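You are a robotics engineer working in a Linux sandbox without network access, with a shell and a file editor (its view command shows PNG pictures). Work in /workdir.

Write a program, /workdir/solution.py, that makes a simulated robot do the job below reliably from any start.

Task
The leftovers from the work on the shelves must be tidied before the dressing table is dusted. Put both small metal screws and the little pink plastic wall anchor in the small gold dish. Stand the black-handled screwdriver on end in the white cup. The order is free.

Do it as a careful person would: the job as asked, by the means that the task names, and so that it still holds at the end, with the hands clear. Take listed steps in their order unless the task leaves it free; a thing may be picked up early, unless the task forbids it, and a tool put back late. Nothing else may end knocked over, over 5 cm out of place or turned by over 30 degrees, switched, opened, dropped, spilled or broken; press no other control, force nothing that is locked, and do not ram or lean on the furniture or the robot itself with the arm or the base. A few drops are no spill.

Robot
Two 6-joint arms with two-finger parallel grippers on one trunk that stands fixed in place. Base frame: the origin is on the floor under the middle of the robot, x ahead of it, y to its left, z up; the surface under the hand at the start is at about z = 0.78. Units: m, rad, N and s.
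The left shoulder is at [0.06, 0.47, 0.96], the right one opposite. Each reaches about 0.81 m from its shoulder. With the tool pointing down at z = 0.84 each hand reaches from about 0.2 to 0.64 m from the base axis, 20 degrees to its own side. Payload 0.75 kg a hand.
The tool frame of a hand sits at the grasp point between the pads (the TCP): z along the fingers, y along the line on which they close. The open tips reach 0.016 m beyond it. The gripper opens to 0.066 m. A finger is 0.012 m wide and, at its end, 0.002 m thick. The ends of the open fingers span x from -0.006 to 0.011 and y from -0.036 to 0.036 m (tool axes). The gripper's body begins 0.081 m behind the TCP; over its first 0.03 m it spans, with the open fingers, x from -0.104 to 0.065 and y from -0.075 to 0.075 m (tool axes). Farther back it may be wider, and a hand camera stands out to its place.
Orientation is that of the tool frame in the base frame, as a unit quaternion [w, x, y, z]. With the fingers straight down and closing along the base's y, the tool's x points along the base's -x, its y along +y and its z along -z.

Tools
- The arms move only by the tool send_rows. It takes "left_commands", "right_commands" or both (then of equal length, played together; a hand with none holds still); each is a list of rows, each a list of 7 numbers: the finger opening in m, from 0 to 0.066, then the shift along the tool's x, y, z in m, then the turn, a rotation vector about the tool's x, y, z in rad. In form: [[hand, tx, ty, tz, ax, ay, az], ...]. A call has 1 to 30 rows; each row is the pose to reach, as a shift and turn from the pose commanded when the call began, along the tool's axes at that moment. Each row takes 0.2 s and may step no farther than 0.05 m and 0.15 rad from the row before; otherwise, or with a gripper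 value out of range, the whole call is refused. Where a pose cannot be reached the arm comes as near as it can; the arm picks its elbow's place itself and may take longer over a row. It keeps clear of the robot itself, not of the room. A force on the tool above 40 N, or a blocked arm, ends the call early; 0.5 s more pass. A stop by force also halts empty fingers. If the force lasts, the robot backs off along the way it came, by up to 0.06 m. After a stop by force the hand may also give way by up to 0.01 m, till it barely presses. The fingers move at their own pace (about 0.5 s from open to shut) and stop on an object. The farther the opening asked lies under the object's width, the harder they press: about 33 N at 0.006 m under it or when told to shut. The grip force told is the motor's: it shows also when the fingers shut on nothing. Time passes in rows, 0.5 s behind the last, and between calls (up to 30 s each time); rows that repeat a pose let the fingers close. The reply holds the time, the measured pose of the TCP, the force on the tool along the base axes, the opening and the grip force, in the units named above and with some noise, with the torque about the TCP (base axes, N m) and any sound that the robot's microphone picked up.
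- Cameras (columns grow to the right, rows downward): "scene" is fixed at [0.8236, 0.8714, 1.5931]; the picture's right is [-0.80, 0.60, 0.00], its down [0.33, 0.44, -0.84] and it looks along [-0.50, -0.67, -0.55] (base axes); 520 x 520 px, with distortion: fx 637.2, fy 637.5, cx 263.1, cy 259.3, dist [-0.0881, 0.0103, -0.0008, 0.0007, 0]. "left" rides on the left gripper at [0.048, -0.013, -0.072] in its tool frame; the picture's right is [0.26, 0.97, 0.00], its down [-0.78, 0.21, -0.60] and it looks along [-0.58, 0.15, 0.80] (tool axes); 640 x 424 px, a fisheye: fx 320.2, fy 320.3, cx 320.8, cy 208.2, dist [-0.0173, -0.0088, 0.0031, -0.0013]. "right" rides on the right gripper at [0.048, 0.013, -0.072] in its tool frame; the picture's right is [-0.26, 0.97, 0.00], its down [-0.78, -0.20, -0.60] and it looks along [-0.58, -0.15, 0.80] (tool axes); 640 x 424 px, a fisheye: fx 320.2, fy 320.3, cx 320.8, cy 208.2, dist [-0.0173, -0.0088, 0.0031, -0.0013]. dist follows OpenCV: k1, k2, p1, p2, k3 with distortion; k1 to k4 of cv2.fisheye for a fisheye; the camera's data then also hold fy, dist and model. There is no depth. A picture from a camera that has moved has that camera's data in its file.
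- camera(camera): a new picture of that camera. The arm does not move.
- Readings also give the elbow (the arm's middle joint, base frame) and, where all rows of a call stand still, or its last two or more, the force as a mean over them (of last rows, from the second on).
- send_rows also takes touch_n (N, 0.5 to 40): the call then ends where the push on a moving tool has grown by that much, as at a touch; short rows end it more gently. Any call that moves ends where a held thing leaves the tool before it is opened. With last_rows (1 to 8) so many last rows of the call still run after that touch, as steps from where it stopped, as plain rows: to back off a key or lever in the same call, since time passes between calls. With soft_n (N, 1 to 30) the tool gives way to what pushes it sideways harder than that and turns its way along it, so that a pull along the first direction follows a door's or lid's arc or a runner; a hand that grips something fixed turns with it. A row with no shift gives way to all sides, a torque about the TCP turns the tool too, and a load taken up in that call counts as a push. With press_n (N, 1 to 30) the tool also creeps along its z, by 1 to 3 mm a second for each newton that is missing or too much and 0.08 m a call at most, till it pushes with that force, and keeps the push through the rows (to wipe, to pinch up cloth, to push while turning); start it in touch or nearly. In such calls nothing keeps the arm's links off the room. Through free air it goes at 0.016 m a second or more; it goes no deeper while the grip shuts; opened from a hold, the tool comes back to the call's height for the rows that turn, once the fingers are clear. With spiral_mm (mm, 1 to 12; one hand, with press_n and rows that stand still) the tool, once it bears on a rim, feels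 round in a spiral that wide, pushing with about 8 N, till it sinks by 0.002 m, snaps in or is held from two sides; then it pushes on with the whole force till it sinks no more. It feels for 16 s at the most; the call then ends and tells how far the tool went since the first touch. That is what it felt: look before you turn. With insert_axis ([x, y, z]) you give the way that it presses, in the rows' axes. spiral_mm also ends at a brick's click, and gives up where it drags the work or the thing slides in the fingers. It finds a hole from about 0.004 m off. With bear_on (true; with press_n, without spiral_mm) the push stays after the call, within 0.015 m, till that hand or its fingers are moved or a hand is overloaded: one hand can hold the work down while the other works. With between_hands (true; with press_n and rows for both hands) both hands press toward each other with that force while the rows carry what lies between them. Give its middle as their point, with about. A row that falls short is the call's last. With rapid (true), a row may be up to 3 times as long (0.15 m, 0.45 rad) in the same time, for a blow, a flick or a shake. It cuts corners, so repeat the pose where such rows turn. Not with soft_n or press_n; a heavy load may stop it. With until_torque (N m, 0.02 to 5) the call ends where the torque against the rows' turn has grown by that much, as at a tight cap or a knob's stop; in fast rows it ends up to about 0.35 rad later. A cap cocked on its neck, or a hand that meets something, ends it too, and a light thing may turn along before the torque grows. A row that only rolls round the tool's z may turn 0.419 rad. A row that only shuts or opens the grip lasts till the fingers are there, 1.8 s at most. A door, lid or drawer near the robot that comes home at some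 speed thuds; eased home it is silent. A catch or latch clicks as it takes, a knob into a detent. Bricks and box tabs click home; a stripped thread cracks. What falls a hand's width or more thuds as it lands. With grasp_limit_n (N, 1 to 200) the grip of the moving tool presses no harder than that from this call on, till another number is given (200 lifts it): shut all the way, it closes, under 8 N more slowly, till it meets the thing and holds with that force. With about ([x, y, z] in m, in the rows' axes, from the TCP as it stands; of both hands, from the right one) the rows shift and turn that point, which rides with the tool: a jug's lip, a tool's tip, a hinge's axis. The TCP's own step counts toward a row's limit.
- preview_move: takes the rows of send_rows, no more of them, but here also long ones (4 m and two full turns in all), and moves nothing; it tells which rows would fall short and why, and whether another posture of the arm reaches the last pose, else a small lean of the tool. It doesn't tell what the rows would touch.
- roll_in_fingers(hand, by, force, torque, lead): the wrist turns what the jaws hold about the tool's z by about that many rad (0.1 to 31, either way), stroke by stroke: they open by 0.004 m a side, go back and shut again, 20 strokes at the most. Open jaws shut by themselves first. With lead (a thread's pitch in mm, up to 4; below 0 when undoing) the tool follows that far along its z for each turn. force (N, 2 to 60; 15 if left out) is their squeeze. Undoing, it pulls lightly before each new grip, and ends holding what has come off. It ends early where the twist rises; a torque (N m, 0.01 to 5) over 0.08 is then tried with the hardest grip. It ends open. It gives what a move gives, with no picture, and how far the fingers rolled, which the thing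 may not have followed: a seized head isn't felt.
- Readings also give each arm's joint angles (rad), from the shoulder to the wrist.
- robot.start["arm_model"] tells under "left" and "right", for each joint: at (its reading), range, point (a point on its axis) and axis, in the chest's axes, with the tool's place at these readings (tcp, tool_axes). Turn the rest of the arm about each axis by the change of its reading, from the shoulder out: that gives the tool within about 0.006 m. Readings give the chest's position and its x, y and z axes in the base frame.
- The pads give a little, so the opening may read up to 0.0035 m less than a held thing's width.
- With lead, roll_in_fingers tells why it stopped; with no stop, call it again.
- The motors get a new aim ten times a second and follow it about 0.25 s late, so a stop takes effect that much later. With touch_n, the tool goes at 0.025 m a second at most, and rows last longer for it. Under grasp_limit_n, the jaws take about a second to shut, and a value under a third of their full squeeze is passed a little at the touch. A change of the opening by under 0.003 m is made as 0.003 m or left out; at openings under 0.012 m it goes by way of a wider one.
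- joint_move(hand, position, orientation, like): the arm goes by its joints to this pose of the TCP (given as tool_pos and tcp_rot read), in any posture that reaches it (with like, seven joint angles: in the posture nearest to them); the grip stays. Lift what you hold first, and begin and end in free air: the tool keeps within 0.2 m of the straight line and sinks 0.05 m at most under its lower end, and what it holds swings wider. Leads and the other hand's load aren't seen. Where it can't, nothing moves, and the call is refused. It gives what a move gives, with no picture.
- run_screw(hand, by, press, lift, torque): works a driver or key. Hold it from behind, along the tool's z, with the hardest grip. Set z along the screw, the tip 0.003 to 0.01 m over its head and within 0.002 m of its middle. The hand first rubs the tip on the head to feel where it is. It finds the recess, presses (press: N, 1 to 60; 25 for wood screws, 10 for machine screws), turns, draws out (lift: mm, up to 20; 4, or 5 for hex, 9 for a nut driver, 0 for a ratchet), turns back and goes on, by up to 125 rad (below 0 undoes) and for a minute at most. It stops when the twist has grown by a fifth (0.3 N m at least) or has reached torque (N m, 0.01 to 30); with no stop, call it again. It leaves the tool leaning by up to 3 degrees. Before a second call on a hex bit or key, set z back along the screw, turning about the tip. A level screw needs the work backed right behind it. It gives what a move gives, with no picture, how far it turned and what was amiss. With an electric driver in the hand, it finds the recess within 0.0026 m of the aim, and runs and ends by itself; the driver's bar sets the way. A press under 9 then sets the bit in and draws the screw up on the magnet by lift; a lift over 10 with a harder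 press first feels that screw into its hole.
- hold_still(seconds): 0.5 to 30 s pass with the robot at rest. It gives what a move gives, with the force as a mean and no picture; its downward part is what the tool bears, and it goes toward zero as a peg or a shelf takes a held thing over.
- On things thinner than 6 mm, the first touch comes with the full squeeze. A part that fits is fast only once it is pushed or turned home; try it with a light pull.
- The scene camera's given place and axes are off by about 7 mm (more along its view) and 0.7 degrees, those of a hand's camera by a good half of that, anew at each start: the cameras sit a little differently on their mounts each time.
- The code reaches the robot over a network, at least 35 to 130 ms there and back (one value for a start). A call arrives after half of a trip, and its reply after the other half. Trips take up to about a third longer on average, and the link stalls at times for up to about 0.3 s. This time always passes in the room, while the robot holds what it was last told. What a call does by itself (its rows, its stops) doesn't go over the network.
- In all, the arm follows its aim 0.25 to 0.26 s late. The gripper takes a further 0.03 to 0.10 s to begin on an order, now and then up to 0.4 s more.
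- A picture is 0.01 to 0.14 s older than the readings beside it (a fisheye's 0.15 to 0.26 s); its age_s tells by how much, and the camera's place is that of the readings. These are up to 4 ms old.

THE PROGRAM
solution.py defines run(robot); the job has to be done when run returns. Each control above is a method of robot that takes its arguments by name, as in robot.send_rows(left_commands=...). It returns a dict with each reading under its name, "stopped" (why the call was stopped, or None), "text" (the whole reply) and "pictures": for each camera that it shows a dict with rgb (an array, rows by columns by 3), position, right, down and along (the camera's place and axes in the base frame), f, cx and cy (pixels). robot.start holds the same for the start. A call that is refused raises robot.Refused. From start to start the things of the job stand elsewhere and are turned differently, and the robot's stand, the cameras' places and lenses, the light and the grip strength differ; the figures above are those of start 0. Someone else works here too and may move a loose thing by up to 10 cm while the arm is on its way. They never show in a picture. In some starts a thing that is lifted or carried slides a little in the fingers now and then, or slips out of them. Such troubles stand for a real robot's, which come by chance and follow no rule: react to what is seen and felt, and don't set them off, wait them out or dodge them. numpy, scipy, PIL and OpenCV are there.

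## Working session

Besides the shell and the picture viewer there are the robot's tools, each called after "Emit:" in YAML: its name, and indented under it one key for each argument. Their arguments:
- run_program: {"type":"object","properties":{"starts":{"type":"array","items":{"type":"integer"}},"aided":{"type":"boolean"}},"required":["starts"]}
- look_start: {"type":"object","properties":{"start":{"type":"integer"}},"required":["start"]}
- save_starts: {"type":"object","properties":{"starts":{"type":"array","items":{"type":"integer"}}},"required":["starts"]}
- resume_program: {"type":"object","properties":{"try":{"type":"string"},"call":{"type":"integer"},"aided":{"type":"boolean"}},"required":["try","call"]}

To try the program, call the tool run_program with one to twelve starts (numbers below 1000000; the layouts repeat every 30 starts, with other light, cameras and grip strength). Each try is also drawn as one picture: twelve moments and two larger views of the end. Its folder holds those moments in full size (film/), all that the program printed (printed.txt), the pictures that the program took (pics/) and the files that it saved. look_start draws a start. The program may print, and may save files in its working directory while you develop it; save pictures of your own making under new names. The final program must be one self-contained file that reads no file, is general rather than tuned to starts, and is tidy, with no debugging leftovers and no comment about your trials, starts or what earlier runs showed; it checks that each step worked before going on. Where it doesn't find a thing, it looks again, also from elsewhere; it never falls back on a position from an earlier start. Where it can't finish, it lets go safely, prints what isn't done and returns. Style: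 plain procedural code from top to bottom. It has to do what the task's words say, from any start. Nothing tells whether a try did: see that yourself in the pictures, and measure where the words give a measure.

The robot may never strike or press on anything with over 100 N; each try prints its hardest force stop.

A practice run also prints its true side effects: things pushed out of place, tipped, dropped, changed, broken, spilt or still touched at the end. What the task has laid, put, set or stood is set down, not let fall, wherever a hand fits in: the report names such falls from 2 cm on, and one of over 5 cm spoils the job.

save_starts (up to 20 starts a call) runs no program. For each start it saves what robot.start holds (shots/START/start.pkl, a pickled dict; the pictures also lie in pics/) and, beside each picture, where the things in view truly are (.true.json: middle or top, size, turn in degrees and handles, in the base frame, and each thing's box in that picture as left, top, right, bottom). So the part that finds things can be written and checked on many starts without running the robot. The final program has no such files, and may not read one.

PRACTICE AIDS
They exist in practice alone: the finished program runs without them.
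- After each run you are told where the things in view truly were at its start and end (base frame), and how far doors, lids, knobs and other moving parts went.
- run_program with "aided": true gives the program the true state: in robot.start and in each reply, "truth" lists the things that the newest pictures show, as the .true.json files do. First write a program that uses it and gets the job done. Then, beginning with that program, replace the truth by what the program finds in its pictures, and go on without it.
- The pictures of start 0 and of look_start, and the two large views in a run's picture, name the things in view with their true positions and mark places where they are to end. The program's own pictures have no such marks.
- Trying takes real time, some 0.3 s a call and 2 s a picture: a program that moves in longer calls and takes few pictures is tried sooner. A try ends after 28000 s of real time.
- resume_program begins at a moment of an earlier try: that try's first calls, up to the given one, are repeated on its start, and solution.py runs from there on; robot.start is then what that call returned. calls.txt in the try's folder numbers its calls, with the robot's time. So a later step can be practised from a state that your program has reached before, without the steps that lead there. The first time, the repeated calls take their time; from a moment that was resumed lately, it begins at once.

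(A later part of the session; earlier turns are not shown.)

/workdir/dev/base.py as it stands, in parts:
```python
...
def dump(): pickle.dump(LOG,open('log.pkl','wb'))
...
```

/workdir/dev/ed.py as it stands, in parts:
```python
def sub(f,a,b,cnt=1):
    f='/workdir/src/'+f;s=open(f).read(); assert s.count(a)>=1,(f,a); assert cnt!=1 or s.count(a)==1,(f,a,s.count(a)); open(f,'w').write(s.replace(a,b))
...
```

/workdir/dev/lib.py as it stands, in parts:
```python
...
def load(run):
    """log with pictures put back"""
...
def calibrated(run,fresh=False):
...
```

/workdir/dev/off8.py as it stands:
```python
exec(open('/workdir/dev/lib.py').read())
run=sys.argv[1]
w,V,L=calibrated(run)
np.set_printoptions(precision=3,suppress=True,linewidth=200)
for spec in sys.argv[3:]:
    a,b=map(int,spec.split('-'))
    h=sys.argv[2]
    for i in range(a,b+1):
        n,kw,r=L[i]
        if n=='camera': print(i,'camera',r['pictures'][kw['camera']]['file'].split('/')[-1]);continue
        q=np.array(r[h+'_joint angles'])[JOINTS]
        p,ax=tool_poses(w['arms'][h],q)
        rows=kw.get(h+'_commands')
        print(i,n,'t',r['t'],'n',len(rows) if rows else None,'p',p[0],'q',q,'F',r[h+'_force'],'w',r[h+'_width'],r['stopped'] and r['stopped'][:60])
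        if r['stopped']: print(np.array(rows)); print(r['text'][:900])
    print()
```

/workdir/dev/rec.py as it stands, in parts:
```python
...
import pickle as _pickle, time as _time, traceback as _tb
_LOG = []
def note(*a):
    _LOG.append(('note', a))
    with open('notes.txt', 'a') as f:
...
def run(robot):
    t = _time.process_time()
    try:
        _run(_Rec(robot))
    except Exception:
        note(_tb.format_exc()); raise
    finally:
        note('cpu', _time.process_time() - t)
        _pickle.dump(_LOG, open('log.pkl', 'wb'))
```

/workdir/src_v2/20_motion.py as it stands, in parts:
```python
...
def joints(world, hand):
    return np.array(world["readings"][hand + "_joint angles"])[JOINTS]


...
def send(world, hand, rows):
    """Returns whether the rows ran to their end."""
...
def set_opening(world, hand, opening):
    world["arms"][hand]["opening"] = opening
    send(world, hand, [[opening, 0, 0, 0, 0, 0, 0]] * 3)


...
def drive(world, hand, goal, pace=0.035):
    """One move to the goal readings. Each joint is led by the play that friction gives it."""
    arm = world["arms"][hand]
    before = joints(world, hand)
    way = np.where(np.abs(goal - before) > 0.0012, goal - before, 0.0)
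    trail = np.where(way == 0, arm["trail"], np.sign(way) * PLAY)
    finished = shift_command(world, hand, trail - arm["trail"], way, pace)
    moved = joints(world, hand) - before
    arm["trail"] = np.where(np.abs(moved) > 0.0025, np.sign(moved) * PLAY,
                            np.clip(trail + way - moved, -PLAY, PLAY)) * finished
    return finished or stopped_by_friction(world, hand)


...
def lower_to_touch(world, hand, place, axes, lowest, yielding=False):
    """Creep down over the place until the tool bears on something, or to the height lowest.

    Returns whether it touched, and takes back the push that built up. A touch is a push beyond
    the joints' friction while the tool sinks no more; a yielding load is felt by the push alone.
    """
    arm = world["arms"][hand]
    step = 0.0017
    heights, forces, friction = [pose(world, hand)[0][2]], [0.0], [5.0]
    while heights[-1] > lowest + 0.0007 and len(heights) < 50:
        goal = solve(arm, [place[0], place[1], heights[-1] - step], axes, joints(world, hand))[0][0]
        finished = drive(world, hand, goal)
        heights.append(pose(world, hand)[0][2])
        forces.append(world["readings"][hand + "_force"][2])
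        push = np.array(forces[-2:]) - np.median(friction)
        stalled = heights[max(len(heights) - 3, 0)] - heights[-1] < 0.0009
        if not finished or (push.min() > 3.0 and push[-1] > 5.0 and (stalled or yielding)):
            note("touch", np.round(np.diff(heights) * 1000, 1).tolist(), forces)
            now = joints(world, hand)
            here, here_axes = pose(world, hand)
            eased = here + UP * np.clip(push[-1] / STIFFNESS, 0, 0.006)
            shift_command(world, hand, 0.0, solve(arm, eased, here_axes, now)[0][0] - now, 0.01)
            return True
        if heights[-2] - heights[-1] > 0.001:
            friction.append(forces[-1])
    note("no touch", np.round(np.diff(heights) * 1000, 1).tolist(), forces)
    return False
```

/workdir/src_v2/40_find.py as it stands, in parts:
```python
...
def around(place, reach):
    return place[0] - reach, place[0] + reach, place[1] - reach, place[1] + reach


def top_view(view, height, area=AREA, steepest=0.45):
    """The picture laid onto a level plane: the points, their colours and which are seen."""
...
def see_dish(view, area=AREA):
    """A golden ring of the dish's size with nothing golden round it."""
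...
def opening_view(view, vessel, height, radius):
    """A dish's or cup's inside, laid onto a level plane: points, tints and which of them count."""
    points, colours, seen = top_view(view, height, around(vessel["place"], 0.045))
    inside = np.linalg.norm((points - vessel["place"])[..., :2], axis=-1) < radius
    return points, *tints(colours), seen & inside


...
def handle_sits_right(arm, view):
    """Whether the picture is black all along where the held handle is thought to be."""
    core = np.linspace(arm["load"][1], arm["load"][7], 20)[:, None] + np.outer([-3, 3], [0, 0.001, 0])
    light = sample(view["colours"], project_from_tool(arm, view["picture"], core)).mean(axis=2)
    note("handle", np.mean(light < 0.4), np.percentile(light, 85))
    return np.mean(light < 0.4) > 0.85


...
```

```bash
cd /workdir; grep -h -A2 " touch " runs/017_start101/notes.txt | cut -c1-200 | head -40; python dev/off8.py 017_start101 left 96-108 150-164 2>&1 | cut -c1-200 | grep -v '^$' | head -50
```

```text
68 touch [-5.0, -1.6, 1.4, 0.6, -1.8, -0.8, -0.4, -0.1] [0.0, -3.2, 6.0, 2.8, 3.6, -4.2, 8.1, 4.2, 8.6]
69 at grasp [0.1 0.6 0.1]
70 closed 0.0025 33.4
--
81 no touch [-1.3, -3.4, -0.5] [0.0, 5.7, 2.9, 7.1]
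83 rim dish 0.375 0.375 0.0016
85 choice left 270 0.2324 0.1114
--
105 touch [-1.7, 0.0, 4.3, -4.8, 1.4, -1.7] [0.0, -4.3, 1.1, 2.3, -5.1, 3.9, 3.8]
106 at grasp [ 0.4 -0.   4. ]
107 closed 0.0 23.6
--
124 touch [-2.8, 0.3, -2.2, -1.7, 0.0, -0.0, -0.0] [0.0, 3.8, 3.6, 1.5, 8.4, 5.9, 12.0, 9.8]
125 at grasp [ 0.6 -0.7  0.2]
126 closed 0.0025 32.9
--
137 no touch [-1.7, -1.6, -1.2] [0.0, 5.7, 5.1, 5.7]
139 rim dish 0.4583 0.4583 0.0014
141 choice left 270 0.1894 0.1114
--
161 touch [6.4, -6.1, 4.3, -8.2, 3.5, 0.9] [0.0, 1.9, -4.8, 3.0, -5.8, 3.8, 4.6]
162 at grasp [ 0.7 -2.1  8.2]
163 closed 0.0 24.3
--
186 touch [-3.4, -3.4, -0.8, 0.7, 0.3, -1.2, -0.1, -0.1, 1.2, -0.7, -0.5, -0.1] [0.0, -4.3, 2.5, 3.4, 4.3, 4.0, 5.8, 5.7, 6.1, 4.5, 15.8, 20.3, 20.2]
187 at grasp [-0.2 -0.3 -1.1]
188 closed 0.0058 33.0
--
201 no touch [-1.7, -1.3, -2.7, -0.8, -2.0] [0.0, 3.9, 4.7, 3.4, 4.0, 5.0]
203 rim dish 0.4722 0.4722 0.0013
205 choice left 270 0.1781 0.1114
--
232 touch [0.3, -4.0, 2.0, -1.3, -1.3, 0.0, 0.0, -1.1, 0.2] [0.0, 4.4, 2.4, 2.3, 3.5, 5.4, 7.6, 7.7, 10.4, 13.9]
233 at grasp [ 0.9 -0.1  1.6]
234 closed 0.0229 33.1
--
258 touch [-3.3, -1.3, -0.9, -1.9, -2.8, -1.4, -2.9, -0.6, -1.1, -3.3, -0.2, -0.5, 0.0] [0.0, 4.5, 2.9, 5.0, 3.9, 4.2, 4.3, 4.2, -1.6, 4.8, 3.6, 0.1, 8.6, 10.7]
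259 in cup [ 0.2 -0.  -3.4]
263 settled right 1 1.9924
   # calibrated 1289 [[-17.0, -4.0, 2.0, 48.0, 30.0, 31.0], [-13.0, -1.0, -3.0, 36.0, 29.0, -9.0]]
96 send_rows t 143.1 n 3 p [0.436 0.069 0.8  ] q [ 0.836  0.888  1.035 -0.051  1.197  2.039] F [-12.9, 16.0, 3.0] w 0.0214 None
97 send_rows t 144.2 n 2 p [0.438 0.065 0.803] q [ 0.836  0.888  1.026 -0.044  1.19   2.035] F [1.0, -2.4, -6.6] w 0.0214 None
98 send_rows t 145.2 n 2 p [0.436 0.07  0.8  ] q [ 0.834  0.888  1.037 -0.051  1.199  2.032] F [15.3, -17.8, -5.8] w 0.0214 None
99 send_rows t 146.2 n 2 p [0.437 0.067 0.803] q [ 0.834  0.887  1.028 -0.044  1.199  2.035] F [-0.7, -0.6, -7.6] w 0.0214 None
100 send_rows t 147.2 n 2 p [0.437 0.069 0.801] q [ 0.833  0.885  1.038 -0.047  1.19   2.035] F [18.2, -19.7, -4.3] w 0.0214 None
101 send_rows t 148.2 n 2 p [0.437 0.069 0.801] q [ 0.834  0.885  1.038 -0.049  1.189  2.04 ] F [-8.1, 9.7, 1.1] w 0.0214 None
102 send_rows t 149.2 n 2 p [0.439 0.065 0.805] q [ 0.836  0.885  1.023 -0.049  1.192  2.037] F [-15.9, 17.7, 2.3] w 0.0214 None
103 send_rows t 150.1 n 2 p [0.435 0.069 0.8  ] q [ 0.834  0.885  1.04  -0.042  1.194  2.023] F [9.1, -9.9, -5.1] w 0.0214 None
104 send_rows t 151.3 n 2 p [0.439 0.069 0.802] q [ 0.833  0.885  1.035 -0.051  1.189  2.039] F [-7.5, 7.3, 3.9] w 0.0214 None
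105 send_rows t 152.3 n 2 p [0.438 0.068 0.8  ] q [ 0.833  0.888  1.035 -0.044  1.187  2.033] F [-4.1, 5.5, 3.8] w 0.0214 None
106 send_rows t 153.3 n 2 p [0.437 0.068 0.8  ] q [ 0.833  0.888  1.035 -0.044  1.189  2.032] F [-8.1, 8.7, 1.5] w 0.0214 None
107 send_rows t 154.6 n 3 p [0.437 0.068 0.801] q [ 0.833  0.888  1.033 -0.044  1.192  2.032] F [-6.4, 6.9, 1.8] w 0.0 None
108 send_rows t 156.0 n 3 p [0.437 0.068 0.801] q [ 0.834  0.888  1.033 -0.044  1.192  2.032] F [-6.3, 7.5, 1.3] w 0.0211 None
150 send_rows t 206.9 n 4 p [ 0.441 -0.044  0.819] q [0.885 0.963 0.883 0.209 0.915 2.473] F [-16.1, 19.5, 2.2] w 0.0212 None
151 send_rows t 208.2 n 3 p [ 0.447 -0.053  0.802] q [0.89  1.042 0.784 0.199 0.932 2.492] F [-19.0, 22.8, 2.1] w 0.0212 None
152 send_rows t 209.2 n 2 p [ 0.443 -0.052  0.796] q [0.894 1.044 0.798 0.195 0.927 2.494] F [19.8, -23.3, -6.6] w 0.0212 None
153 send_rows t 210.2 n 2 p [ 0.446 -0.054  0.802] q [0.892 1.042 0.784 0.197 0.929 2.494] F [1.5, -3.5, -8.1] w 0.0212 None
154 send_rows t 211.2 n 2 p [ 0.446 -0.053  0.802] q [0.89  1.038 0.794 0.202 0.927 2.489] F [20.7, -24.3, -7.0] w 0.0212 None
155 send_rows t 212.2 n 2 p [ 0.445 -0.052  0.803] q [0.89  1.031 0.801 0.201 0.927 2.489] F [22.0, -25.7, -6.0] w 0.0212 None
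156 send_rows t 213.1 n 2 p [ 0.447 -0.056  0.81 ] q [0.894 1.031 0.782 0.192 0.929 2.494] F [-17.3, 21.9, 1.9] w 0.0212 None
157 send_rows t 214.1 n 2 p [ 0.444 -0.052  0.804] q [0.892 1.031 0.798 0.195 0.935 2.499] F [17.1, -21.7, -4.8] w 0.0212 None
158 send_rows t 215.2 n 2 p [ 0.447 -0.055  0.808] q [0.89  1.033 0.785 0.204 0.927 2.484] F [-3.7, 5.0, 3.0] w 0.0212 None
159 send_rows t 216.2 n 2 p [ 0.442 -0.05   0.8  ] q [0.892 1.033 0.806 0.199 0.934 2.489] F [18.1, -20.4, -5.8] w 0.0212 None
160 send_rows t 217.1 n 2 p [ 0.445 -0.053  0.803] q [0.892 1.035 0.794 0.199 0.927 2.496] F [-16.1, 19.7, 3.8] w 0.0212 None
161 send_rows t 218.2 n 2 p [ 0.446 -0.056  0.804] q [0.894 1.037 0.789 0.197 0.92  2.498] F [2.5, -2.7, 4.6] w 0.0212 None
162 send_rows t 219.2 n 2 p [ 0.446 -0.055  0.804] q [0.894 1.037 0.789 0.197 0.922 2.491] F [-4.8, 6.1, 1.5] w 0.0212 None
163 send_rows t 220.6 n 3 p [ 0.444 -0.055  0.804] q [0.894 1.037 0.789 0.202 0.927 2.491] F [-14.2, 16.8, 2.2] w 0.0 None
164 send_rows t 221.9 n 3 p [ 0.444 -0.055  0.801] q [0.894 1.038 0.796 0.202 0.918 2.491] F [7.0, -8.6, 2.3] w 0.0211 None
```

```bash
cd /workdir; cat > dev/touchstat.py <<'EOF'
import glob,re,sys,numpy as np
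rows=[]
for d in sorted(glob.glob('runs/01[0-9]_*')+glob.glob('runs/009_*')+glob.glob('runs/0[2-9][0-9]_*')):
    try: L=open(d+'/notes.txt').read().splitlines()
    except: continue
    for i,l in enumerate(L):
        m=re.match(r'(\d+) touch (\[.*?\]) (\[.*?\])',l)
        if not m: continue
        nxt=' '.join(L[i+1:i+4])
        g=re.search(r'at grasp \[(.*?)\]',L[i+1]) if i+1<len(L) else None
        if not g: continue
        dz=float(g.group(1).split()[-1]); w=re.search(r'closed ([\d.]+)',nxt)
        rows.append((d[5:],int(m.group(1)),eval(m.group(2)),eval(m.group(3)),dz,float(w.group(1)) if w else -1))
print(len(rows))
dz=np.array([r[4] for r in rows]);print(np.percentile(dz,[0,2,10,50,90,98,100]))
print('last force',np.percentile([r[3][-1] for r in rows],[0,10,50,90,98,100]))
for r in rows:
    if abs(r[4])>2.5 or r[5]<0.001 or r[3][-1]>21: print(r)
EOF
python dev/touchstat.py
```

```text
246
[-2.9 -1.6 -1.   0.3  2.   3.   8.2]
last force [ 2.6   9.85 12.5  19.05 22.76 27.4 ]
('009_start61', 149, [-2.0, 3.1, -3.9, -3.3, 0.1, -2.8, 0.8, -0.2], [0.0, 2.2, 1.0, 3.6, 5.0, 2.7, -4.1, 7.5, 15.6], 0.1, 0.0)
('009_start64', 96, [-1.9, -3.8, 1.0, -1.6, 0.6, -0.3], [0.0, 1.0, -2.5, 3.8, 1.6, 9.6, 8.1], 0.2, 0.0)
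('009_start64', 131, [-4.4, 0.4, -3.9, 0.9, -1.2, -0.4, 0.5, 0.2, -0.6, 0.5, -0.2, -0.0], [0.0, 3.2, 4.3, 6.9, 2.6, -2.7, 4.5, 5.0, 0.2, 8.5, 4.9, 9.0, 11.3], -0.6, 0.0)
('009_start64', 237, [-1.9, -2.6, 2.6, -2.5], [0.0, -4.1, -5.0, 4.3, 2.6], 2.8, 0.0024)
('009_start65', 196, [-2.2, -1.3, -1.3, 0.1, 0.0, -0.1], [0.0, 3.8, 3.4, 5.9, 7.0, 10.4, 11.4], 2.8, 0.0227)
('010_start66', 71, [0.8, -2.1, 0.3, -5.2, -0.0, 0.3, -1.4, -1.2, 0.0, -0.1], [0.0, 2.8, 3.8, 2.2, -6.1, 4.1, 3.6, 3.3, 6.4, 7.9, 14.9], -1.6, 0.0)
('010_start66', 157, [-1.0, -2.7, -2.4, -1.1, 0.0, -0.3, -0.5], [0.0, 4.1, 5.3, 4.5, 3.1, 9.6, 8.1, 21.4], -0.5, 0.0026)
('010_start70', 196, [-4.1, 0.2, 0.1, 0.0], [0.0, 4.8, 7.1, 11.1, 13.0], 2.7, 0.0229)
('010_start75', 72, [-2.4, -2.7, -0.2, 0.4, -0.3, -0.2, 0.4, 0.0], [0.0, -3.2, 4.9, 4.4, -1.9, -3.4, 5.9, 10.5, 10.6], 2.9, 0.0025)
('010_start78', 70, [-0.8, -5.8, 1.4, -1.5, 0.1, 0.4, -0.2, -0.5], [0.0, -2.4, -3.4, 2.7, 3.4, 10.0, 6.1, 18.0, 21.3], 0.2, 0.0)
('011_start66', 105, [-2.7, -2.4, -1.7, -0.6, -0.5, 0.0, -0.3, -0.2], [0.0, 5.2, 5.8, 2.3, 2.0, 8.0, 11.2, 9.8, 23.9], -0.7, 0.0026)
('011_start79', 112, [-2.1, -2.3, -0.5, -0.9, -2.1, -0.5, -0.0, 0.5, -1.2, -0.0, 0.7], [0.0, -3.0, 4.8, 2.6, 2.7, 9.5, 9.6, 8.0, 9.2, 9.8, 19.8, 21.4], -1.3, 0.0025)
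('011_start79', 147, [-1.7, -1.8, -1.7, -0.2, 0.0, 0.5], [0.0, 2.9, 3.4, -3.9, 4.8, 6.4, 8.6], 1.4, 0.0)
('012_start83', 98, [0.5, -1.6, -3.4, 0.5, -0.9, 0.7, -0.2, 0.2], [0.0, 3.1, 2.5, 3.3, 3.8, 8.8, 5.8, 19.8, 21.1], 2.0, 0.0022)
('012_start83', 137, [-2.6, -2.4, -1.2, -0.6, 0.0, -0.0, 0.4], [0.0, 5.4, 5.2, 4.0, -3.1, 6.1, 11.0, 22.7], 0.4, 0.0)
('012_start83', 206, [-1.0, -1.2, -0.0, -2.7, -1.6, -0.9, 0.0, 0.0], [0.0, -4.5, 4.7, 3.6, 3.1, 4.9, 3.5, 12.1, 24.0], -1.0, 0.0022)
('012_start84', 158, [-2.5, -1.2, -1.8, -0.6, -0.0], [0.0, 3.2, 3.4, 4.5, 8.2, 9.5], 0.5, 0.0)
('012_start85', 70, [0.1, -3.9, -2.0, -0.6, -0.3, 0.2, 0.7, -1.4, 0.2, 0.5], [0.0, 3.8, 3.5, 6.0, 6.4, 8.0, 8.4, 6.0, 10.8, 11.6, 22.4], 0.8, 0.005)
('012_start85', 112, [-3.4, -0.9, -1.3, -1.8, 0.0, -0.4, 0.0], [0.0, 4.3, 4.4, 2.4, 5.0, 6.9, 10.6, 12.0], -0.9, 0.0)
('012_start85', 142, [-1.2, -1.5, -2.0, -3.0, 0.2, -0.3, 0.3, 0.0], [0.0, 5.1, 4.8, 2.3, -4.4, 7.9, 7.0, 8.0, 10.7], -0.0, 0.0)
('012_start85', 290, [-3.1, 0.8, -3.2, -2.1, 0.3, -0.5, 0.5, -0.5, 1.4], [0.0, 4.3, 4.7, 2.9, 3.1, 8.1, 6.9, 8.4, 7.2, 9.7], -1.0, 0.0)
('013_start86', 72, [-0.5, 0.0, -1.8, -1.6, -1.1, -0.8, 0.5], [0.0, 1.3, 3.6, 3.3, 4.0, 6.3, 9.9, 11.6], 2.7, 0.0022)
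('013_start86', 255, [-1.5, -2.5, -1.0, 0.9, 0.0], [0.0, 3.8, 3.5, 7.4, 9.5, 22.6], 3.0, 0.0227)
('013_start87', 73, [0.1, -1.1, -0.9, -1.6, -0.4, -2.1, 0.0, 0.7], [0.0, 3.0, 4.8, 4.5, 3.1, 4.7, 6.2, 8.2, 14.3], 3.0, 0.0065)
('013_start87', 131, [-2.2, -4.0, 0.5, -0.9, 0.1], [0.0, 1.7, 12.2, 7.0, 9.5, 21.1], 1.8, 0.0059)
('013_start88', 155, [1.5, -0.1, -0.2, -2.0, -3.5, 1.1, -2.6, 0.0, -0.3, -0.3, 0.1], [0.0, 2.8, 1.3, 1.7, 2.1, 4.5, 3.7, 5.6, 3.7, 6.4, 9.1, 10.9], -0.4, -1)
('014_start89', 116, [-2.8, -3.6, -0.0, -0.0, 0.3, -1.1, -0.1, 0.1], [0.0, 5.0, 5.6, 8.0, 12.9, 7.1, 13.5, 14.0, 21.4], -0.3, 0.0025)
('014_start90', 120, [-1.9, -0.8, -1.8, -1.3, -0.4, -0.0], [0.0, 5.8, 3.8, 5.3, 7.7, 12.7, 19.8], 0.8, 0.0)
('014_start90', 145, [-1.3, -2.4, -1.7, -1.6, 0.2, 0.0], [0.0, 5.9, 2.5, 4.6, 13.9, 17.0, 21.2], 0.9, 0.0025)
('017_start101', 105, [-1.7, 0.0, 4.3, -4.8, 1.4, -1.7], [0.0, -4.3, 1.1, 2.3, -5.1, 3.9, 3.8], 4.0, 0.0)
('017_start101', 161, [6.4, -6.1, 4.3, -8.2, 3.5, 0.9], [0.0, 1.9, -4.8, 3.0, -5.8, 3.8, 4.6], 8.2, 0.0)
('017_start102', 74, [-2.9, -1.1, -2.3, 0.7, -1.2, 0.8, 0.1, -0.9], [0.0, 2.4, 3.9, -2.6, 2.6, 4.8, 1.0, 8.0, 21.6], -0.0, 0.0027)
('017_start103', 199, [-0.8, 2.0, -3.5, 1.5, 0.0, -0.8, -1.4, -0.1, -0.0, -0.6, 1.2], [0.0, -4.7, 0.5, 2.7, 2.2, 1.9, 1.0, 8.7, 4.8, 7.8, 12.9, 15.4], 3.6, 0.0228)
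('017_start104', 75, [-1.9, -1.8, -1.6, -1.4, -0.8, 0.1, -1.0, -0.3, 0.8, -0.2, 0.7], [0.0, 4.9, 5.5, 4.2, 4.6, 5.2, 9.7, 10.5, 5.0, 8.7, 9.8, 13.1], -0.1, 0.0)
('017_start105', 76, [0.0, -4.6, -2.0, -0.0, 0.0, 0.0], [0.0, -1.3, -2.4, 4.0, 9.5, 8.6, 10.1], 2.8, 0.0024)
('017_start94', 103, [-3.1, -3.5, 0.1, -0.2, 0.1, 0.3, -0.2, -0.8, 0.1], [0.0, 3.9, 3.3, 3.4, -1.8, -1.3, 6.1, 14.8, 20.6, 27.4], 0.9, 0.0107)
('017_start94', 179, [-1.0, -1.1, -0.9, 0.1, 0.1], [0.0, 3.9, 3.1, 6.5, 8.4, 11.2], 2.7, 0.0229)
('017_start95', 153, [-2.4, -2.3, -1.8, -1.5, -0.8, 1.4, -0.9, 0.7, -0.5, 0.5], [0.0, 2.9, 3.8, 3.2, 7.8, 7.8, 3.7, -3.9, 4.6, 20.0, 23.3], -0.6, 0.0059)
('017_start96', 120, [-2.2, 0.3, -3.6, -0.1, 0.0, 0.2], [0.0, 5.4, 4.0, 2.9, 4.4, 10.4, 12.3], 0.0, 0.0)
('017_start97', 99, [-2.4, -1.7, -1.6, 0.0, -0.8], [0.0, 5.6, 7.2, 7.6, 10.1, 23.5], 1.7, 0.0025)
('017_start98', 70, [0.1, 0.6, -1.9, -1.5, -0.9, -4.6, -1.9, -0.0, 0.1], [0.0, 2.2, 1.4, 4.0, 3.2, 5.7, 3.1, 2.8, 7.5, 10.1], -2.9, 0.0024)
('017_start99', 165, [-2.1, -2.2, -0.0, -0.2, -0.0], [0.0, 5.3, 6.0, 8.3, 10.1, 14.0], 3.1, 0.0229)
```

```bash
cd /workdir; python dev/brief.py 017_start96 017_start104; cat > dev/moves.py <<'EOF'
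import sys,pickle,numpy as np
for run in sys.argv[1:]:
    L=[e for e in pickle.load(open(f'/workdir/runs/{run}/log.pkl','rb')) if e[0]!='note']
    last={}
    for i,(n,kw,r) in enumerate(L):
        T=r.get('truth')
        if not T: continue
        if isinstance(T,dict): T=T.get('things',T)
        for t in T:
            nm=t['name']
            if not any(k in nm for k in('screw','anchor','dish','cup')): continue
            c=np.array(t.get('centre',t.get('top')))
            seen=last.setdefault(nm,[])
            if not any(np.linalg.norm(c-s)<0.008 for s in seen):
                seen.append(c)
                if i>50 and c[2]<0.80: print(run,i,n,nm,c)
EOF
python dev/moves.py 017_start96 017_start104
```

```text
017_start96 50 stock d7 c8 d5 s6 s4 a8 
  50 SCREW LEFT g-10,16,0,0.0 w0.0024 r0.42/0.42/2 D156/0 
  102 SCREW LEFT g180,0,0,0.0 w0.0 
  124 SCREW LEFT g180,0,0,0.0 129 unseen screw 133 unseen screw 136 MOVED screw T [-81.7, 37.4] g180,0,0,0.0 w0.0024 r0.43/0.43/2 D286/9 
  170 ANCHOR LEFT g0,0,0,0.0 w0.0057 r0.44/0.44/1 D334/172 
  210 DRIVER RIGHT g0,30,0,-0.012 w0.0228 h1.00/0.20 r0.35/0.35/0 h1.00/0.12 in-2.4 C659 
017_start104 50 stock d9 c4 d8 s10 s6 a7 
  50 SCREW LEFT g0,24,0,0.0 w0.0 
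  79 SCREW LEFT g0,24,0,0.0 85 unseen screw 90 MOVED screw T [66.5, 25.7] g0,32,0,-0.005 w0.0024 r0.00/0.15/0 D139/17 
  139 SCREW LEFT g0,0,0,0.0 w0.0027 r0.31/0.31/1 D281/22 
  183 ANCHOR LEFT g0,8,0,0.0 w0.0058 r0.33/0.33/1 D361/182 
  218 DRIVER RIGHT g0,-5,0,-0.004 w0.0218 h1.00/0.16 r0.31/0.31/0 h1.00/0.18 in-3.3 C594 
017_start96 88 send_rows wood screw [0.465 0.254 0.793]
017_start96 107 send_rows wood screw [0.334 0.201 0.784]
017_start96 165 send_rows wood screw [0.445 0.252 0.788]
017_start96 202 send_rows wall anchor [0.455 0.254 0.791]
017_start104 59 send_rows wood screw [0.562 0.034 0.784]
017_start104 115 send_rows wood screw [0.554 0.039 0.784]
017_start104 125 send_rows wood screw [0.455 0.212 0.794]
017_start104 173 send_rows wood screw [0.44  0.233 0.795]
017_start104 210 send_rows wall anchor [0.448 0.221 0.793]
```

```bash
cd /workdir; awk '$1>=100 && $1<=137' runs/017_start96/notes.txt | grep -v 'choice\|route\|settled' | cut -c1-220; echo; awk '$1>=50 && $1<=91' runs/017_start104/notes.txt | grep -v 'choice\|route\|settled' | cut -c1-220; python - <<'EOF'
import pickle
for run,rng in(('017_start96',range(103,112)),('017_start104',range(53,62))):
    L=[e for e in pickle.load(open(f'/workdir/runs/{run}/log.pkl','rb')) if e[0]!='note']
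    for i in rng:
        n,kw,r=L[i];T=r.get('truth') or []
        print(i,n,r.get('t'),[t['centre'] for t in T if t['name']=='wood screw'])
EOF
```

```text
102 follow dish True [0.457  0.2557 0.804 ] [-0.3 -0.  -0.1] 0.0
102 dish areas 156 0 2451
102 line 104
102 line 4
102 grasp left screw [180.   0.   0.] 0.0
102 grasp left screw [180.   0.   0.] 0.0
102 ==== screw left
102 grasp left screw [180.   0.   0.] 0.0
106 follow screw True [0.4185 0.1623 0.783 ] [-0.9  0.8 -0.3] -0.3
120 touch [-2.2, 0.3, -3.6, -0.1, 0.0, 0.2] [0.0, 5.4, 4.0, 2.9, 4.4, 10.4, 12.3]
121 at grasp [ 1.7 -0.1  0. ]
122 closed 0.0 25.4
124 grasp left screw [180.   0.   0.] 0.0
124 grasp left screw [180.   0.   0.] 0.0
124 ==== screw left
124 grasp left screw [180.   0.   0.] 0.0
129 not seen screw [('anchor', array([0.409, 0.057, 0.783]))]
133 not seen screw [('dish', array([0.456, 0.255, 0.804])), ('anchor', array([0.41 , 0.058, 0.783]))]
136 follow screw True [0.3356 0.1992 0.783 ] [-81.7  37.4   0.1] -165.1
136 grasp left screw [180.   0.   0.] 0.0

50 calibrated 1861 [[29.0, 13.0, 2.0, -86.0, -1.0, -9.0], [22.0, -2.0, 16.0, -71.0, -10.0, 19.0]]
50 stock [('dish', 9, [0.445, 0.22]), ('cup', 4, [0.374, -0.238]), ('driver', 8, [0.448, -0.041]), ('screw', 10, [0.496, 0.01]), ('screw', 6, [0.353, 0.009]), ('anchor', 7, [0.44, 0.024])]
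50 grasp left screw [ 0. 24.  0.] 0.0
50 ==== screw left
51 grasp left screw [ 0. 24.  0.] 0.0
58 follow screw True [0.4951 0.009  0.783 ] [-1.3 -1.1 -0.8] 0.0
75 touch [-1.9, -1.8, -1.6, -1.4, -0.8, 0.1, -1.0, -0.3, 0.8, -0.2, 0.7] [0.0, 4.9, 5.5, 4.2, 4.6, 5.2, 9.7, 10.5, 5.0, 8.7, 9.8, 13.1]
76 at grasp [-0.1 -1.5 -0.1]
77 closed 0.0 21.9
79 grasp left screw [ 0. 24.  0.] 0.0
79 ==== screw left
79 grasp left screw [ 0. 24.  0.] 0.0
85 not seen screw []
90 follow screw True [0.5611 0.0347 0.783 ] [66.5 25.7  0. ] 2.0
90 grasp left screw [ 0. 32.  0.] -0.005
103 send_rows 146.1 [[0.418, 0.164, 0.784], [0.466, 0.253, 0.788]]
104 send_rows 147.7 [[0.418, 0.164, 0.784], [0.466, 0.253, 0.788]]
105 hold_still 148.8 [[0.418, 0.164, 0.784], [0.466, 0.253, 0.788]]
106 camera None [[0.418, 0.164, 0.784], [0.466, 0.253, 0.788]]
107 send_rows 150.7 [[0.334, 0.201, 0.784], [0.466, 0.253, 0.788]]
108 send_rows 151.7 [[0.334, 0.201, 0.784], [0.466, 0.253, 0.788]]
109 send_rows 152.7 [[0.334, 0.201, 0.784], [0.466, 0.253, 0.788]]
110 send_rows 153.7 [[0.334, 0.201, 0.784], [0.466, 0.253, 0.788]]
111 send_rows 154.7 [[0.334, 0.201, 0.784], [0.466, 0.253, 0.788]]
53 send_rows 88.6 [[0.356, 0.009, 0.784], [0.497, 0.01, 0.784]]
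54 send_rows 89.6 [[0.356, 0.009, 0.784], [0.497, 0.01, 0.784]]
55 send_rows 91.1 [[0.356, 0.009, 0.784], [0.497, 0.01, 0.784]]
56 send_rows 92.1 [[0.356, 0.009, 0.784], [0.497, 0.01, 0.784]]
57 hold_still 93.1 [[0.356, 0.009, 0.784], [0.497, 0.01, 0.784]]
58 camera None [[0.356, 0.009, 0.784], [0.497, 0.01, 0.784]]
59 send_rows 94.8 [[0.356, 0.009, 0.784], [0.562, 0.034, 0.784]]
60 send_rows 95.7 [[0.356, 0.009, 0.784], [0.562, 0.034, 0.784]]
61 send_rows 96.7 [[0.356, 0.009, 0.784], [0.562, 0.034, 0.784]]
```

```bash
cd /workdir; grep -H " handle " runs/01[0-9]_*/notes.txt | awk '{print $NF, $(NF-1), $1}' | sort -n | tail -12; echo; grep -H "dish areas" runs/01[0-9]_*/notes.txt runs/009*/notes.txt| awk '{print $5, $4,$6, $1}' | sort -n | awk '$1>20 && $1<150'; cat dev/dishset.py; cat dev/off2[4-6].py
```

```text
0.19636637 1.0 runs/011_start79/notes.txt:221
0.20118926 1.0 runs/013_start88/notes.txt:223
0.21153858 1.0 runs/013_start86/notes.txt:259
0.21524332 1.0 runs/016_start92/notes.txt:267
0.23608673 1.0 runs/017_start101/notes.txt:236
0.25082743 1.0 runs/016_start93/notes.txt:141
0.2518595 1.0 runs/013_start89/notes.txt:247
0.27155668 1.0 runs/017_start105/notes.txt:197
0.28070536 1.0 runs/017_start95/notes.txt:201
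0.31000492 1.0 runs/017_start102/notes.txt:186
0.37530458 1.0 runs/017_start99/notes.txt:169
0.3771077 0.975 runs/015_start90/notes.txt:349

22 281 2451 runs/017_start104/notes.txt:183
23 280 2451 runs/017_start102/notes.txt:127
42 139 2451 runs/017_start98/notes.txt:91
123 152 2813 runs/010_start75/notes.txt:189
124 343 2451 runs/011_start67/notes.txt:272
125 124 2451 runs/013_start86/notes.txt:499
125 179 2451 runs/011_start67/notes.txt:153
127 238 2451 runs/012_start85/notes.txt:200
128 118 2451 runs/013_start88/notes.txt:573
128 315 2451 runs/011_start81/notes.txt:148
130 171 2813 runs/010_start73/notes.txt:459
130 338 2451 runs/011_start82/notes.txt:161
131 83 2451 runs/013_start88/notes.txt:411
132 138 2813 runs/010_start73/notes.txt:170
133 113 2813 runs/010_start67/notes.txt:519
134 140 2451 runs/012_start84/notes.txt:456
134 228 2451 runs/012_start84/notes.txt:204
134 332 2451 runs/013_start87/notes.txt:322
134 431 2451 runs/012_start85/notes.txt:346
134 98 2813 runs/010_start67/notes.txt:573
135 116 2813 runs/010_start67/notes.txt:464
135 144 2451 runs/012_start84/notes.txt:402
135 162 2813 runs/009_start61/notes.txt:200
135 178 2813 runs/010_start73/notes.txt:404
136 144 2451 runs/013_start87/notes.txt:223
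137 202 2451 runs/012_start84/notes.txt:510
137 212 2813 runs/009_start60/notes.txt:149
138 154 2813 runs/010_start68/notes.txt:204
138 228 2451 runs/012_start83/notes.txt:192
138 64 2451 runs/013_start88/notes.txt:409
139 137 2451 runs/013_start86/notes.txt:446
139 82 2451 runs/013_start88/notes.txt:519
140 199 2451 runs/012_start84/notes.txt:348
140 82 2813 runs/009_start63/notes.txt:155
141 104 2813 runs/010_start67/notes.txt:410
141 136 2451 runs/013_start86/notes.txt:393
141 160 2451 runs/013_start86/notes.txt:232
142 143 2451 runs/013_start86/notes.txt:340
142 176 2813 runs/010_start73/notes.txt:298
142 361 2451 runs/011_start79/notes.txt:199
143 37 2451 runs/013_start88/notes.txt:465
144 207 2813 runs/009_start63/notes.txt:256
144 210 2813 runs/009_start62/notes.txt:150
145 136 2813 runs/010_start67/notes.txt:176
146 169 2813 runs/009_start64/notes.txt:256
146 272 2451 runs/011_start80/notes.txt:159
146 324 2451 runs/011_start66/notes.txt:168
147 163 2813 runs/010_start66/notes.txt:219
148 182 2813 runs/010_start77/notes.txt:170
148 237 2451 runs/015_start88/notes.txt:187
149 186 2451 runs/013_start89/notes.txt:437
149 199 2812 runs/010_start71/notes.txt:177
149 256 2451 runs/015_start90/notes.txt:169
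exec(open('/workdir/dev/lib.py').read())
def note(*a): pass
out=[]
for d in sorted(glob.glob('/workdir/runs/009*')+glob.glob('/workdir/runs/01*')):
    run=d.split('/')[-1]
    calls=[int(l.split()[0]) for l in open(d+'/notes.txt') if 'dish areas' in l]
    w,V,L=calibrated(run)
    for v in V:
        if v['call'] in calls:
            s=see_dish(v)
            if not s: continue
            tr=L[v['call']][2].get('truth');n=None
            if tr:
                c=[t['centre'] for t in tr if t['name']=='gilt dish'][0]
                n=[sum(t['name']==k and np.hypot(t['centre'][0]-c[0],t['centre'][1]-c[1])<0.035 for t in tr) for k in('wood screw','wall anchor')]
            out.append((run,v['call'],n,s[0]['place'],{k:v[k] for k in('picture','place','axes','colours','usable')}))
pickle.dump(out,open('/workdir/dev/dishset.pkl','wb'))
ims=[]
for run,call,n,p,v in out:
    if n is None: continue
    pts=grid(around(p,0.042),0.0005,0.006);im=(np.clip(sample(v['colours'],project(v,pts))*200,0,255)).astype(np.uint8)[:168,:168,::-1].copy()
    cv2.putText(im,f'{run[-2:]}:{call} {n}',(0,10),0,0.38,(255,0,0));ims.append(im)
ims=ims[:45]
while len(ims)%9: ims.append(0*ims[0])
cv2.imwrite('view/a.png',np.vstack([np.hstack(ims[i:i+9]) for i in range(0,len(ims),9)]))
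exec(open('/workdir/dev/lib.py').read())
def note(*a): pass
rows=[]
for run,calls,c in (('013_start86',(86,89,92,95,200,336,389),(0.384,0.224)),('013_start88',(125,128,132,135,294,333,339),(0.344,0.276)),('013_start89',(116,119,122,125,193,327,380),(0.359,0.301))):
    w,V,L=calibrated(run);ims=[]
    for k in calls:
        v=min(V,key=lambda v:abs(v['call']-k));_,col,seen=top_view(v,PART_AXIS,around(c,0.075))
        im=cv2.resize((np.clip(col*200,0,255)*(0.5+0.5*seen[...,None])).astype(np.uint8)[...,::-1][:150,:150][::-1,::-1].copy(),None,fx=1.4,fy=1.4)
        cv2.putText(im,str(v['call']),(2,12),0,0.4,(0,0,255));ims.append(im)
    rows.append(np.hstack(ims))
cv2.imwrite('view/a.png',np.vstack(rows))
exec(open('/workdir/dev/lib.py').read())
def note(*a): pass
for run in sys.argv[1:]:
    w,V,L=calibrated(run);f=f'/workdir/runs/{run}/tops.npy'
    if not os.path.exists(f): np.save(f,carve(V[:16]))
    w['tops']=np.load(f);T=truth_of(run)
    drv=[t for t in T if t['name']=='screwdriver'][0]
    G=gather([o for v in V[:16] for see in (see_parts,see_driver) for o in see(v)])
    things=[g for g in G if g['kind']=='driver' and plausible(w,g,[])][:1];out=[]
    for g in G:
        if g['kind']=='driver': continue
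        e=min(np.linalg.norm(np.array(t['centre'][:2])-g['place'][:2]) for t in T if NAMES[g['kind']] in t['name'])
        if e<0.01: out.append(g['kind'][0]+str(len(g['sightings'])))
        elif plausible(w,g,things): out.append('PH-%s%d%s'%(g['kind'][0],len(g['sightings']),np.round(g['place'][:2]*1000).astype(int).tolist()))
    print(run,*out,flush=True)
import sys;A=sys.argv[1:];sys.argv=sys.argv[:1]
exec(open('/workdir/dev/off16.py').read())
def note(*a): pass
ims=[]
for run in A:
    w,V,L=world_of(run);T=truth_of(run);out=[]
    for v in V[:16]:
      for g in see_parts(v):
        e=min(np.linalg.norm(np.array(t['centre'][:2])-g['place'][:2]) for t in T if NAMES[g['kind']] in t['name'])
        if e>0.02 and plausible(w,g,w['things']) and abs(g['place'][1])<0.38:
            b=read_map(w['bare'],spine(g));out.append('%s%s b%d/%d'%(g['kind'][0],np.round(g['place'][:2]*1000).astype(int).tolist(),b.mean()*1000,b.max()*1000))
            _,col,seen=top_view(v,PART_AXIS,around(g['place'],0.04))
            ims.append(cv2.resize((np.clip(col*200,0,255)*(0.5+0.5*seen[...,None])).astype(np.uint8)[...,::-1][:80,:80][::-1,::-1].copy(),None,fx=1.25,fy=1.25))
    if out: print(run[4:],*out,flush=True)
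while len(ims)%14: ims.append(0*ims[0])
cv2.imwrite('view/%s.png'%A[0],np.vstack([np.hstack(ims[i:i+14]) for i in range(0,len(ims),14)]))
```

```bash
cd /workdir; cat > dev/off27.py <<'EOF'
exec(open('/workdir/dev/lib.py').read())
def note(*a): pass
ims=[]
for run,call in (('017_start99',169),('015_start90',349),('017_start102',186)):
    w,V,L=calibrated(run);v=min(V,key=lambda v:abs(v['call']-call))
    ims.append(cv2.resize(v['picture']['rgb'][...,::-1],(480,318)))
row2=[]
for run,call in (('017_start98',91),('017_start102',127),('017_start104',183)):
    w,V,L=calibrated(run);v=min(V,key=lambda v:abs(v['call']-call))
    p=see_dish(v)[0]['place']
    pts,light,red,yellow,inside=opening_view(v,{'place':p},0.006,0.028)
    pink = inside & (red > 0.05) & (yellow < 2 * red) & (light > 0.35)
    _,col,_=top_view(v,0.006,around(p,0.045))
    im=(np.clip(col*200,0,255)).astype(np.uint8)[:90,:90,::-1].copy();m=im.copy();m[pink[:90,:90]]=(255,0,255)
    print(run,pink.sum(),ndimage.binary_opening(pink,np.ones((3,3))).sum())
    row2+= [cv2.resize(im,(240,240),interpolation=0),cv2.resize(m,(240,240),interpolation=0)]
cv2.imwrite('view/a.png',np.vstack([np.hstack(ims),np.hstack(row2)]))
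EOF
python dev/off27.py
```

```text
017_start98 42 0
017_start102 27 0
017_start104 19 0
```

View /workdir/view/a.png

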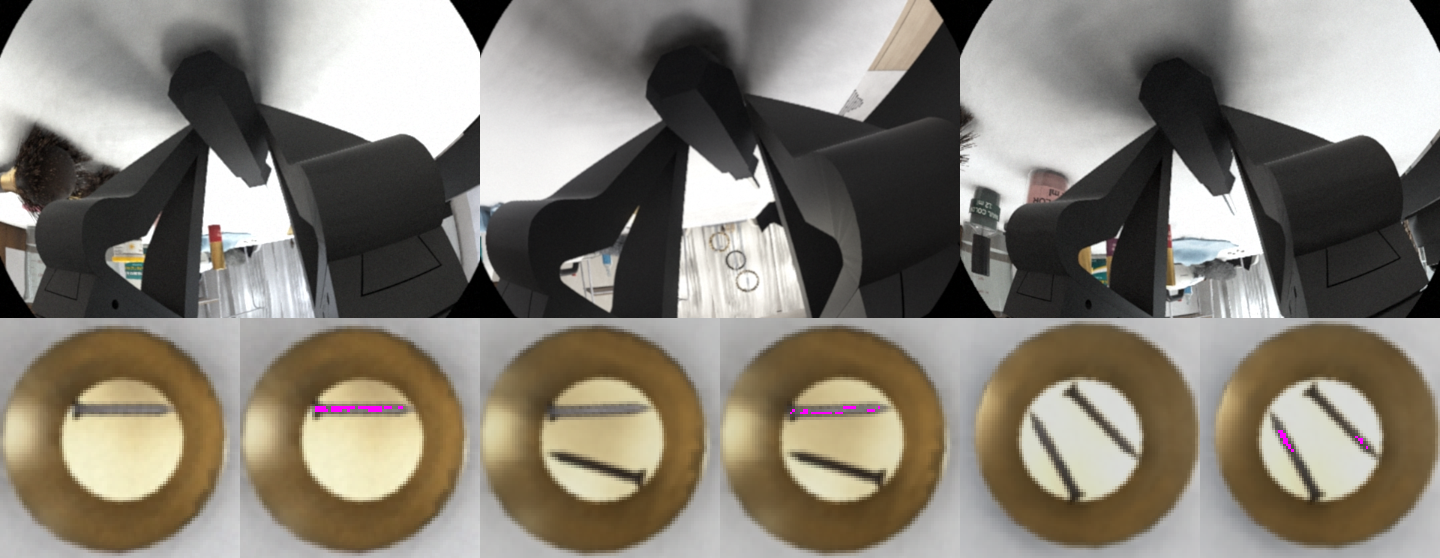

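```bash
cd /workdir; cat > dev/off28.py <<'EOF'
exec(open('/workdir/dev/lib.py').read())
def note(*a): pass
S=pickle.load(open('/workdir/dev/dishset.pkl','rb'))
a,b=[],[]
for run,call,n,p,v in S:
    if n is None: continue
    pts,light,red,yellow,inside=opening_view(v,{'place':p},0.006,0.028)
    pink = inside & (red > 0.05) & (yellow < 2 * red) & (light > 0.35)
    (a if n[1] else b).append((int(ndimage.binary_opening(pink,np.ones((3,3))).sum()),int(pink.sum()),run[4:],call))
print(len(a),sorted(a)[:8]);print(len(b),sorted(b)[-8:])
EOF
python dev/off28.py; cat dev/ed.py
```

```text
20 [(144, 161, 'start68', 204), (151, 158, 'start67', 519), (152, 155, 'start73', 170), (152, 162, 'start67', 464), (152, 162, 'start67', 573), (155, 180, 'start73', 459), (156, 184, 'start73', 404), (158, 163, 'start75', 189)]
22 [(0, 12, 'start68', 149), (0, 15, 'start75', 139), (0, 16, 'start74', 128), (0, 16, 'start76', 94), (0, 17, 'start68', 109), (0, 18, 'start72', 141), (0, 20, 'start76', 131), (0, 22, 'start77', 132)]
def sub(f,a,b,cnt=1):
    f='/workdir/src/'+f;s=open(f).read(); assert s.count(a)>=1,(f,a); assert cnt!=1 or s.count(a)==1,(f,a,s.count(a)); open(f,'w').write(s.replace(a,b))
def fn(f,name,new):
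    """replace top-level function"""
    import re
    f='/workdir/src/'+f;s=open(f).read();i=s.index('def '+name+'(')
    m=re.search(r'\n\n\n(?=\S)',s[i:]);j=i+m.start() if m else len(s.rstrip('\n'))
    if new: s=s[:i]+new.strip('\n')+s[j:]
    else: s=s[:i]+s[j+3:]
    open(f,'w').write(s)
```

```bash
cd /workdir; python - <<'EOF'
exec(open('dev/ed.py').read())
sub('20_motion.py','''        push = np.array(forces[-2:]) - np.median(friction)
        stalled = heights[max(len(heights) - 3, 0)] - heights[-1] < 0.0009
        if not finished or (push.min() > 3.0 and push[-1] > 5.0 and (stalled or yielding)):''','''        push = np.array(forces[-2:]) - max(np.median(friction), 3.0)
        stalled = heights[max(len(heights) - 3, 0)] - heights[-1] < 0.0009 or push[-1] > 13.0
        if not finished or (push.min() > 3.0 and push[-1] > 5.0 and (stalled or yielding)):''')
sub('20_motion.py','''    world["arms"][hand]["opening"] = opening
    send(world, hand, [[opening, 0, 0, 0, 0, 0, 0]] * 3)''','''    """A stop by force halts the fingers and eases the arm, so the order is then given again."""
    world["arms"][hand]["opening"] = opening
    for _ in range(2):
        if send(world, hand, [[opening, 0, 0, 0, 0, 0, 0]] * 3):
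            return''')
sub('40_find.py','''    pink = inside & (red > 0.05) & (yellow < 2 * red) & (light > 0.35)
''','''    pink = inside & (red > 0.05) & (yellow < 2 * red) & (light > 0.35)
    pink = ndimage.binary_opening(pink, np.ones((3, 3)))
''')
sub('40_find.py','''    note("handle", np.mean(light < 0.4), np.percentile(light, 85))
    return np.mean(light < 0.4) > 0.85''','''    note("handle", np.mean(light < 0.48), np.percentile(light, 85))
    return np.mean(light < 0.48) > 0.85''')
sub('20_motion.py','''    moved = joints(world, hand) - before
''','''    moved = joints(world, hand) - before
    _DRIVES.append((len(_LOG), hand, before, way, trail - arm["trail"], moved, finished))  # DEV
''')
EOF
python - <<'EOF'
s=open('/workdir/dev/rec.py').read()
s=s.replace("_LOG = []\n","_LOG = []\n_DRIVES = []\n").replace("        _pickle.dump(_LOG, open('log.pkl', 'wb'))","        _pickle.dump(_LOG, open('log.pkl', 'wb')); _pickle.dump(_DRIVES, open('drives.pkl', 'wb'))")
open('/workdir/dev/rec.py','w').write(s)
EOF
python - <<'EOF'
# the largest vertical force reading while the tool was still sinking freely
import glob,re,numpy as np
m=[]
for f in glob.glob('/workdir/runs/01*/notes.txt'):
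    for l in open(f):
        g=re.match(r'(\d+) (no touch|touch) (\[.*?\]) (\[.*?\])',l)
        if g:
            h,F=eval(g.group(3)),eval(g.group(4))
            if g.group(2)=='no touch': m+=F
            else: m+=F[:max(len(F)-6,0)]
print(len(m),np.sort(m)[-15:])
EOF
sh dev/build.sh
```

```text
1520 [ 9.   9.   9.1  9.1  9.4  9.4  9.4  9.5  9.6  9.8  9.8 10.3 10.8 12.1
 16.2]
```

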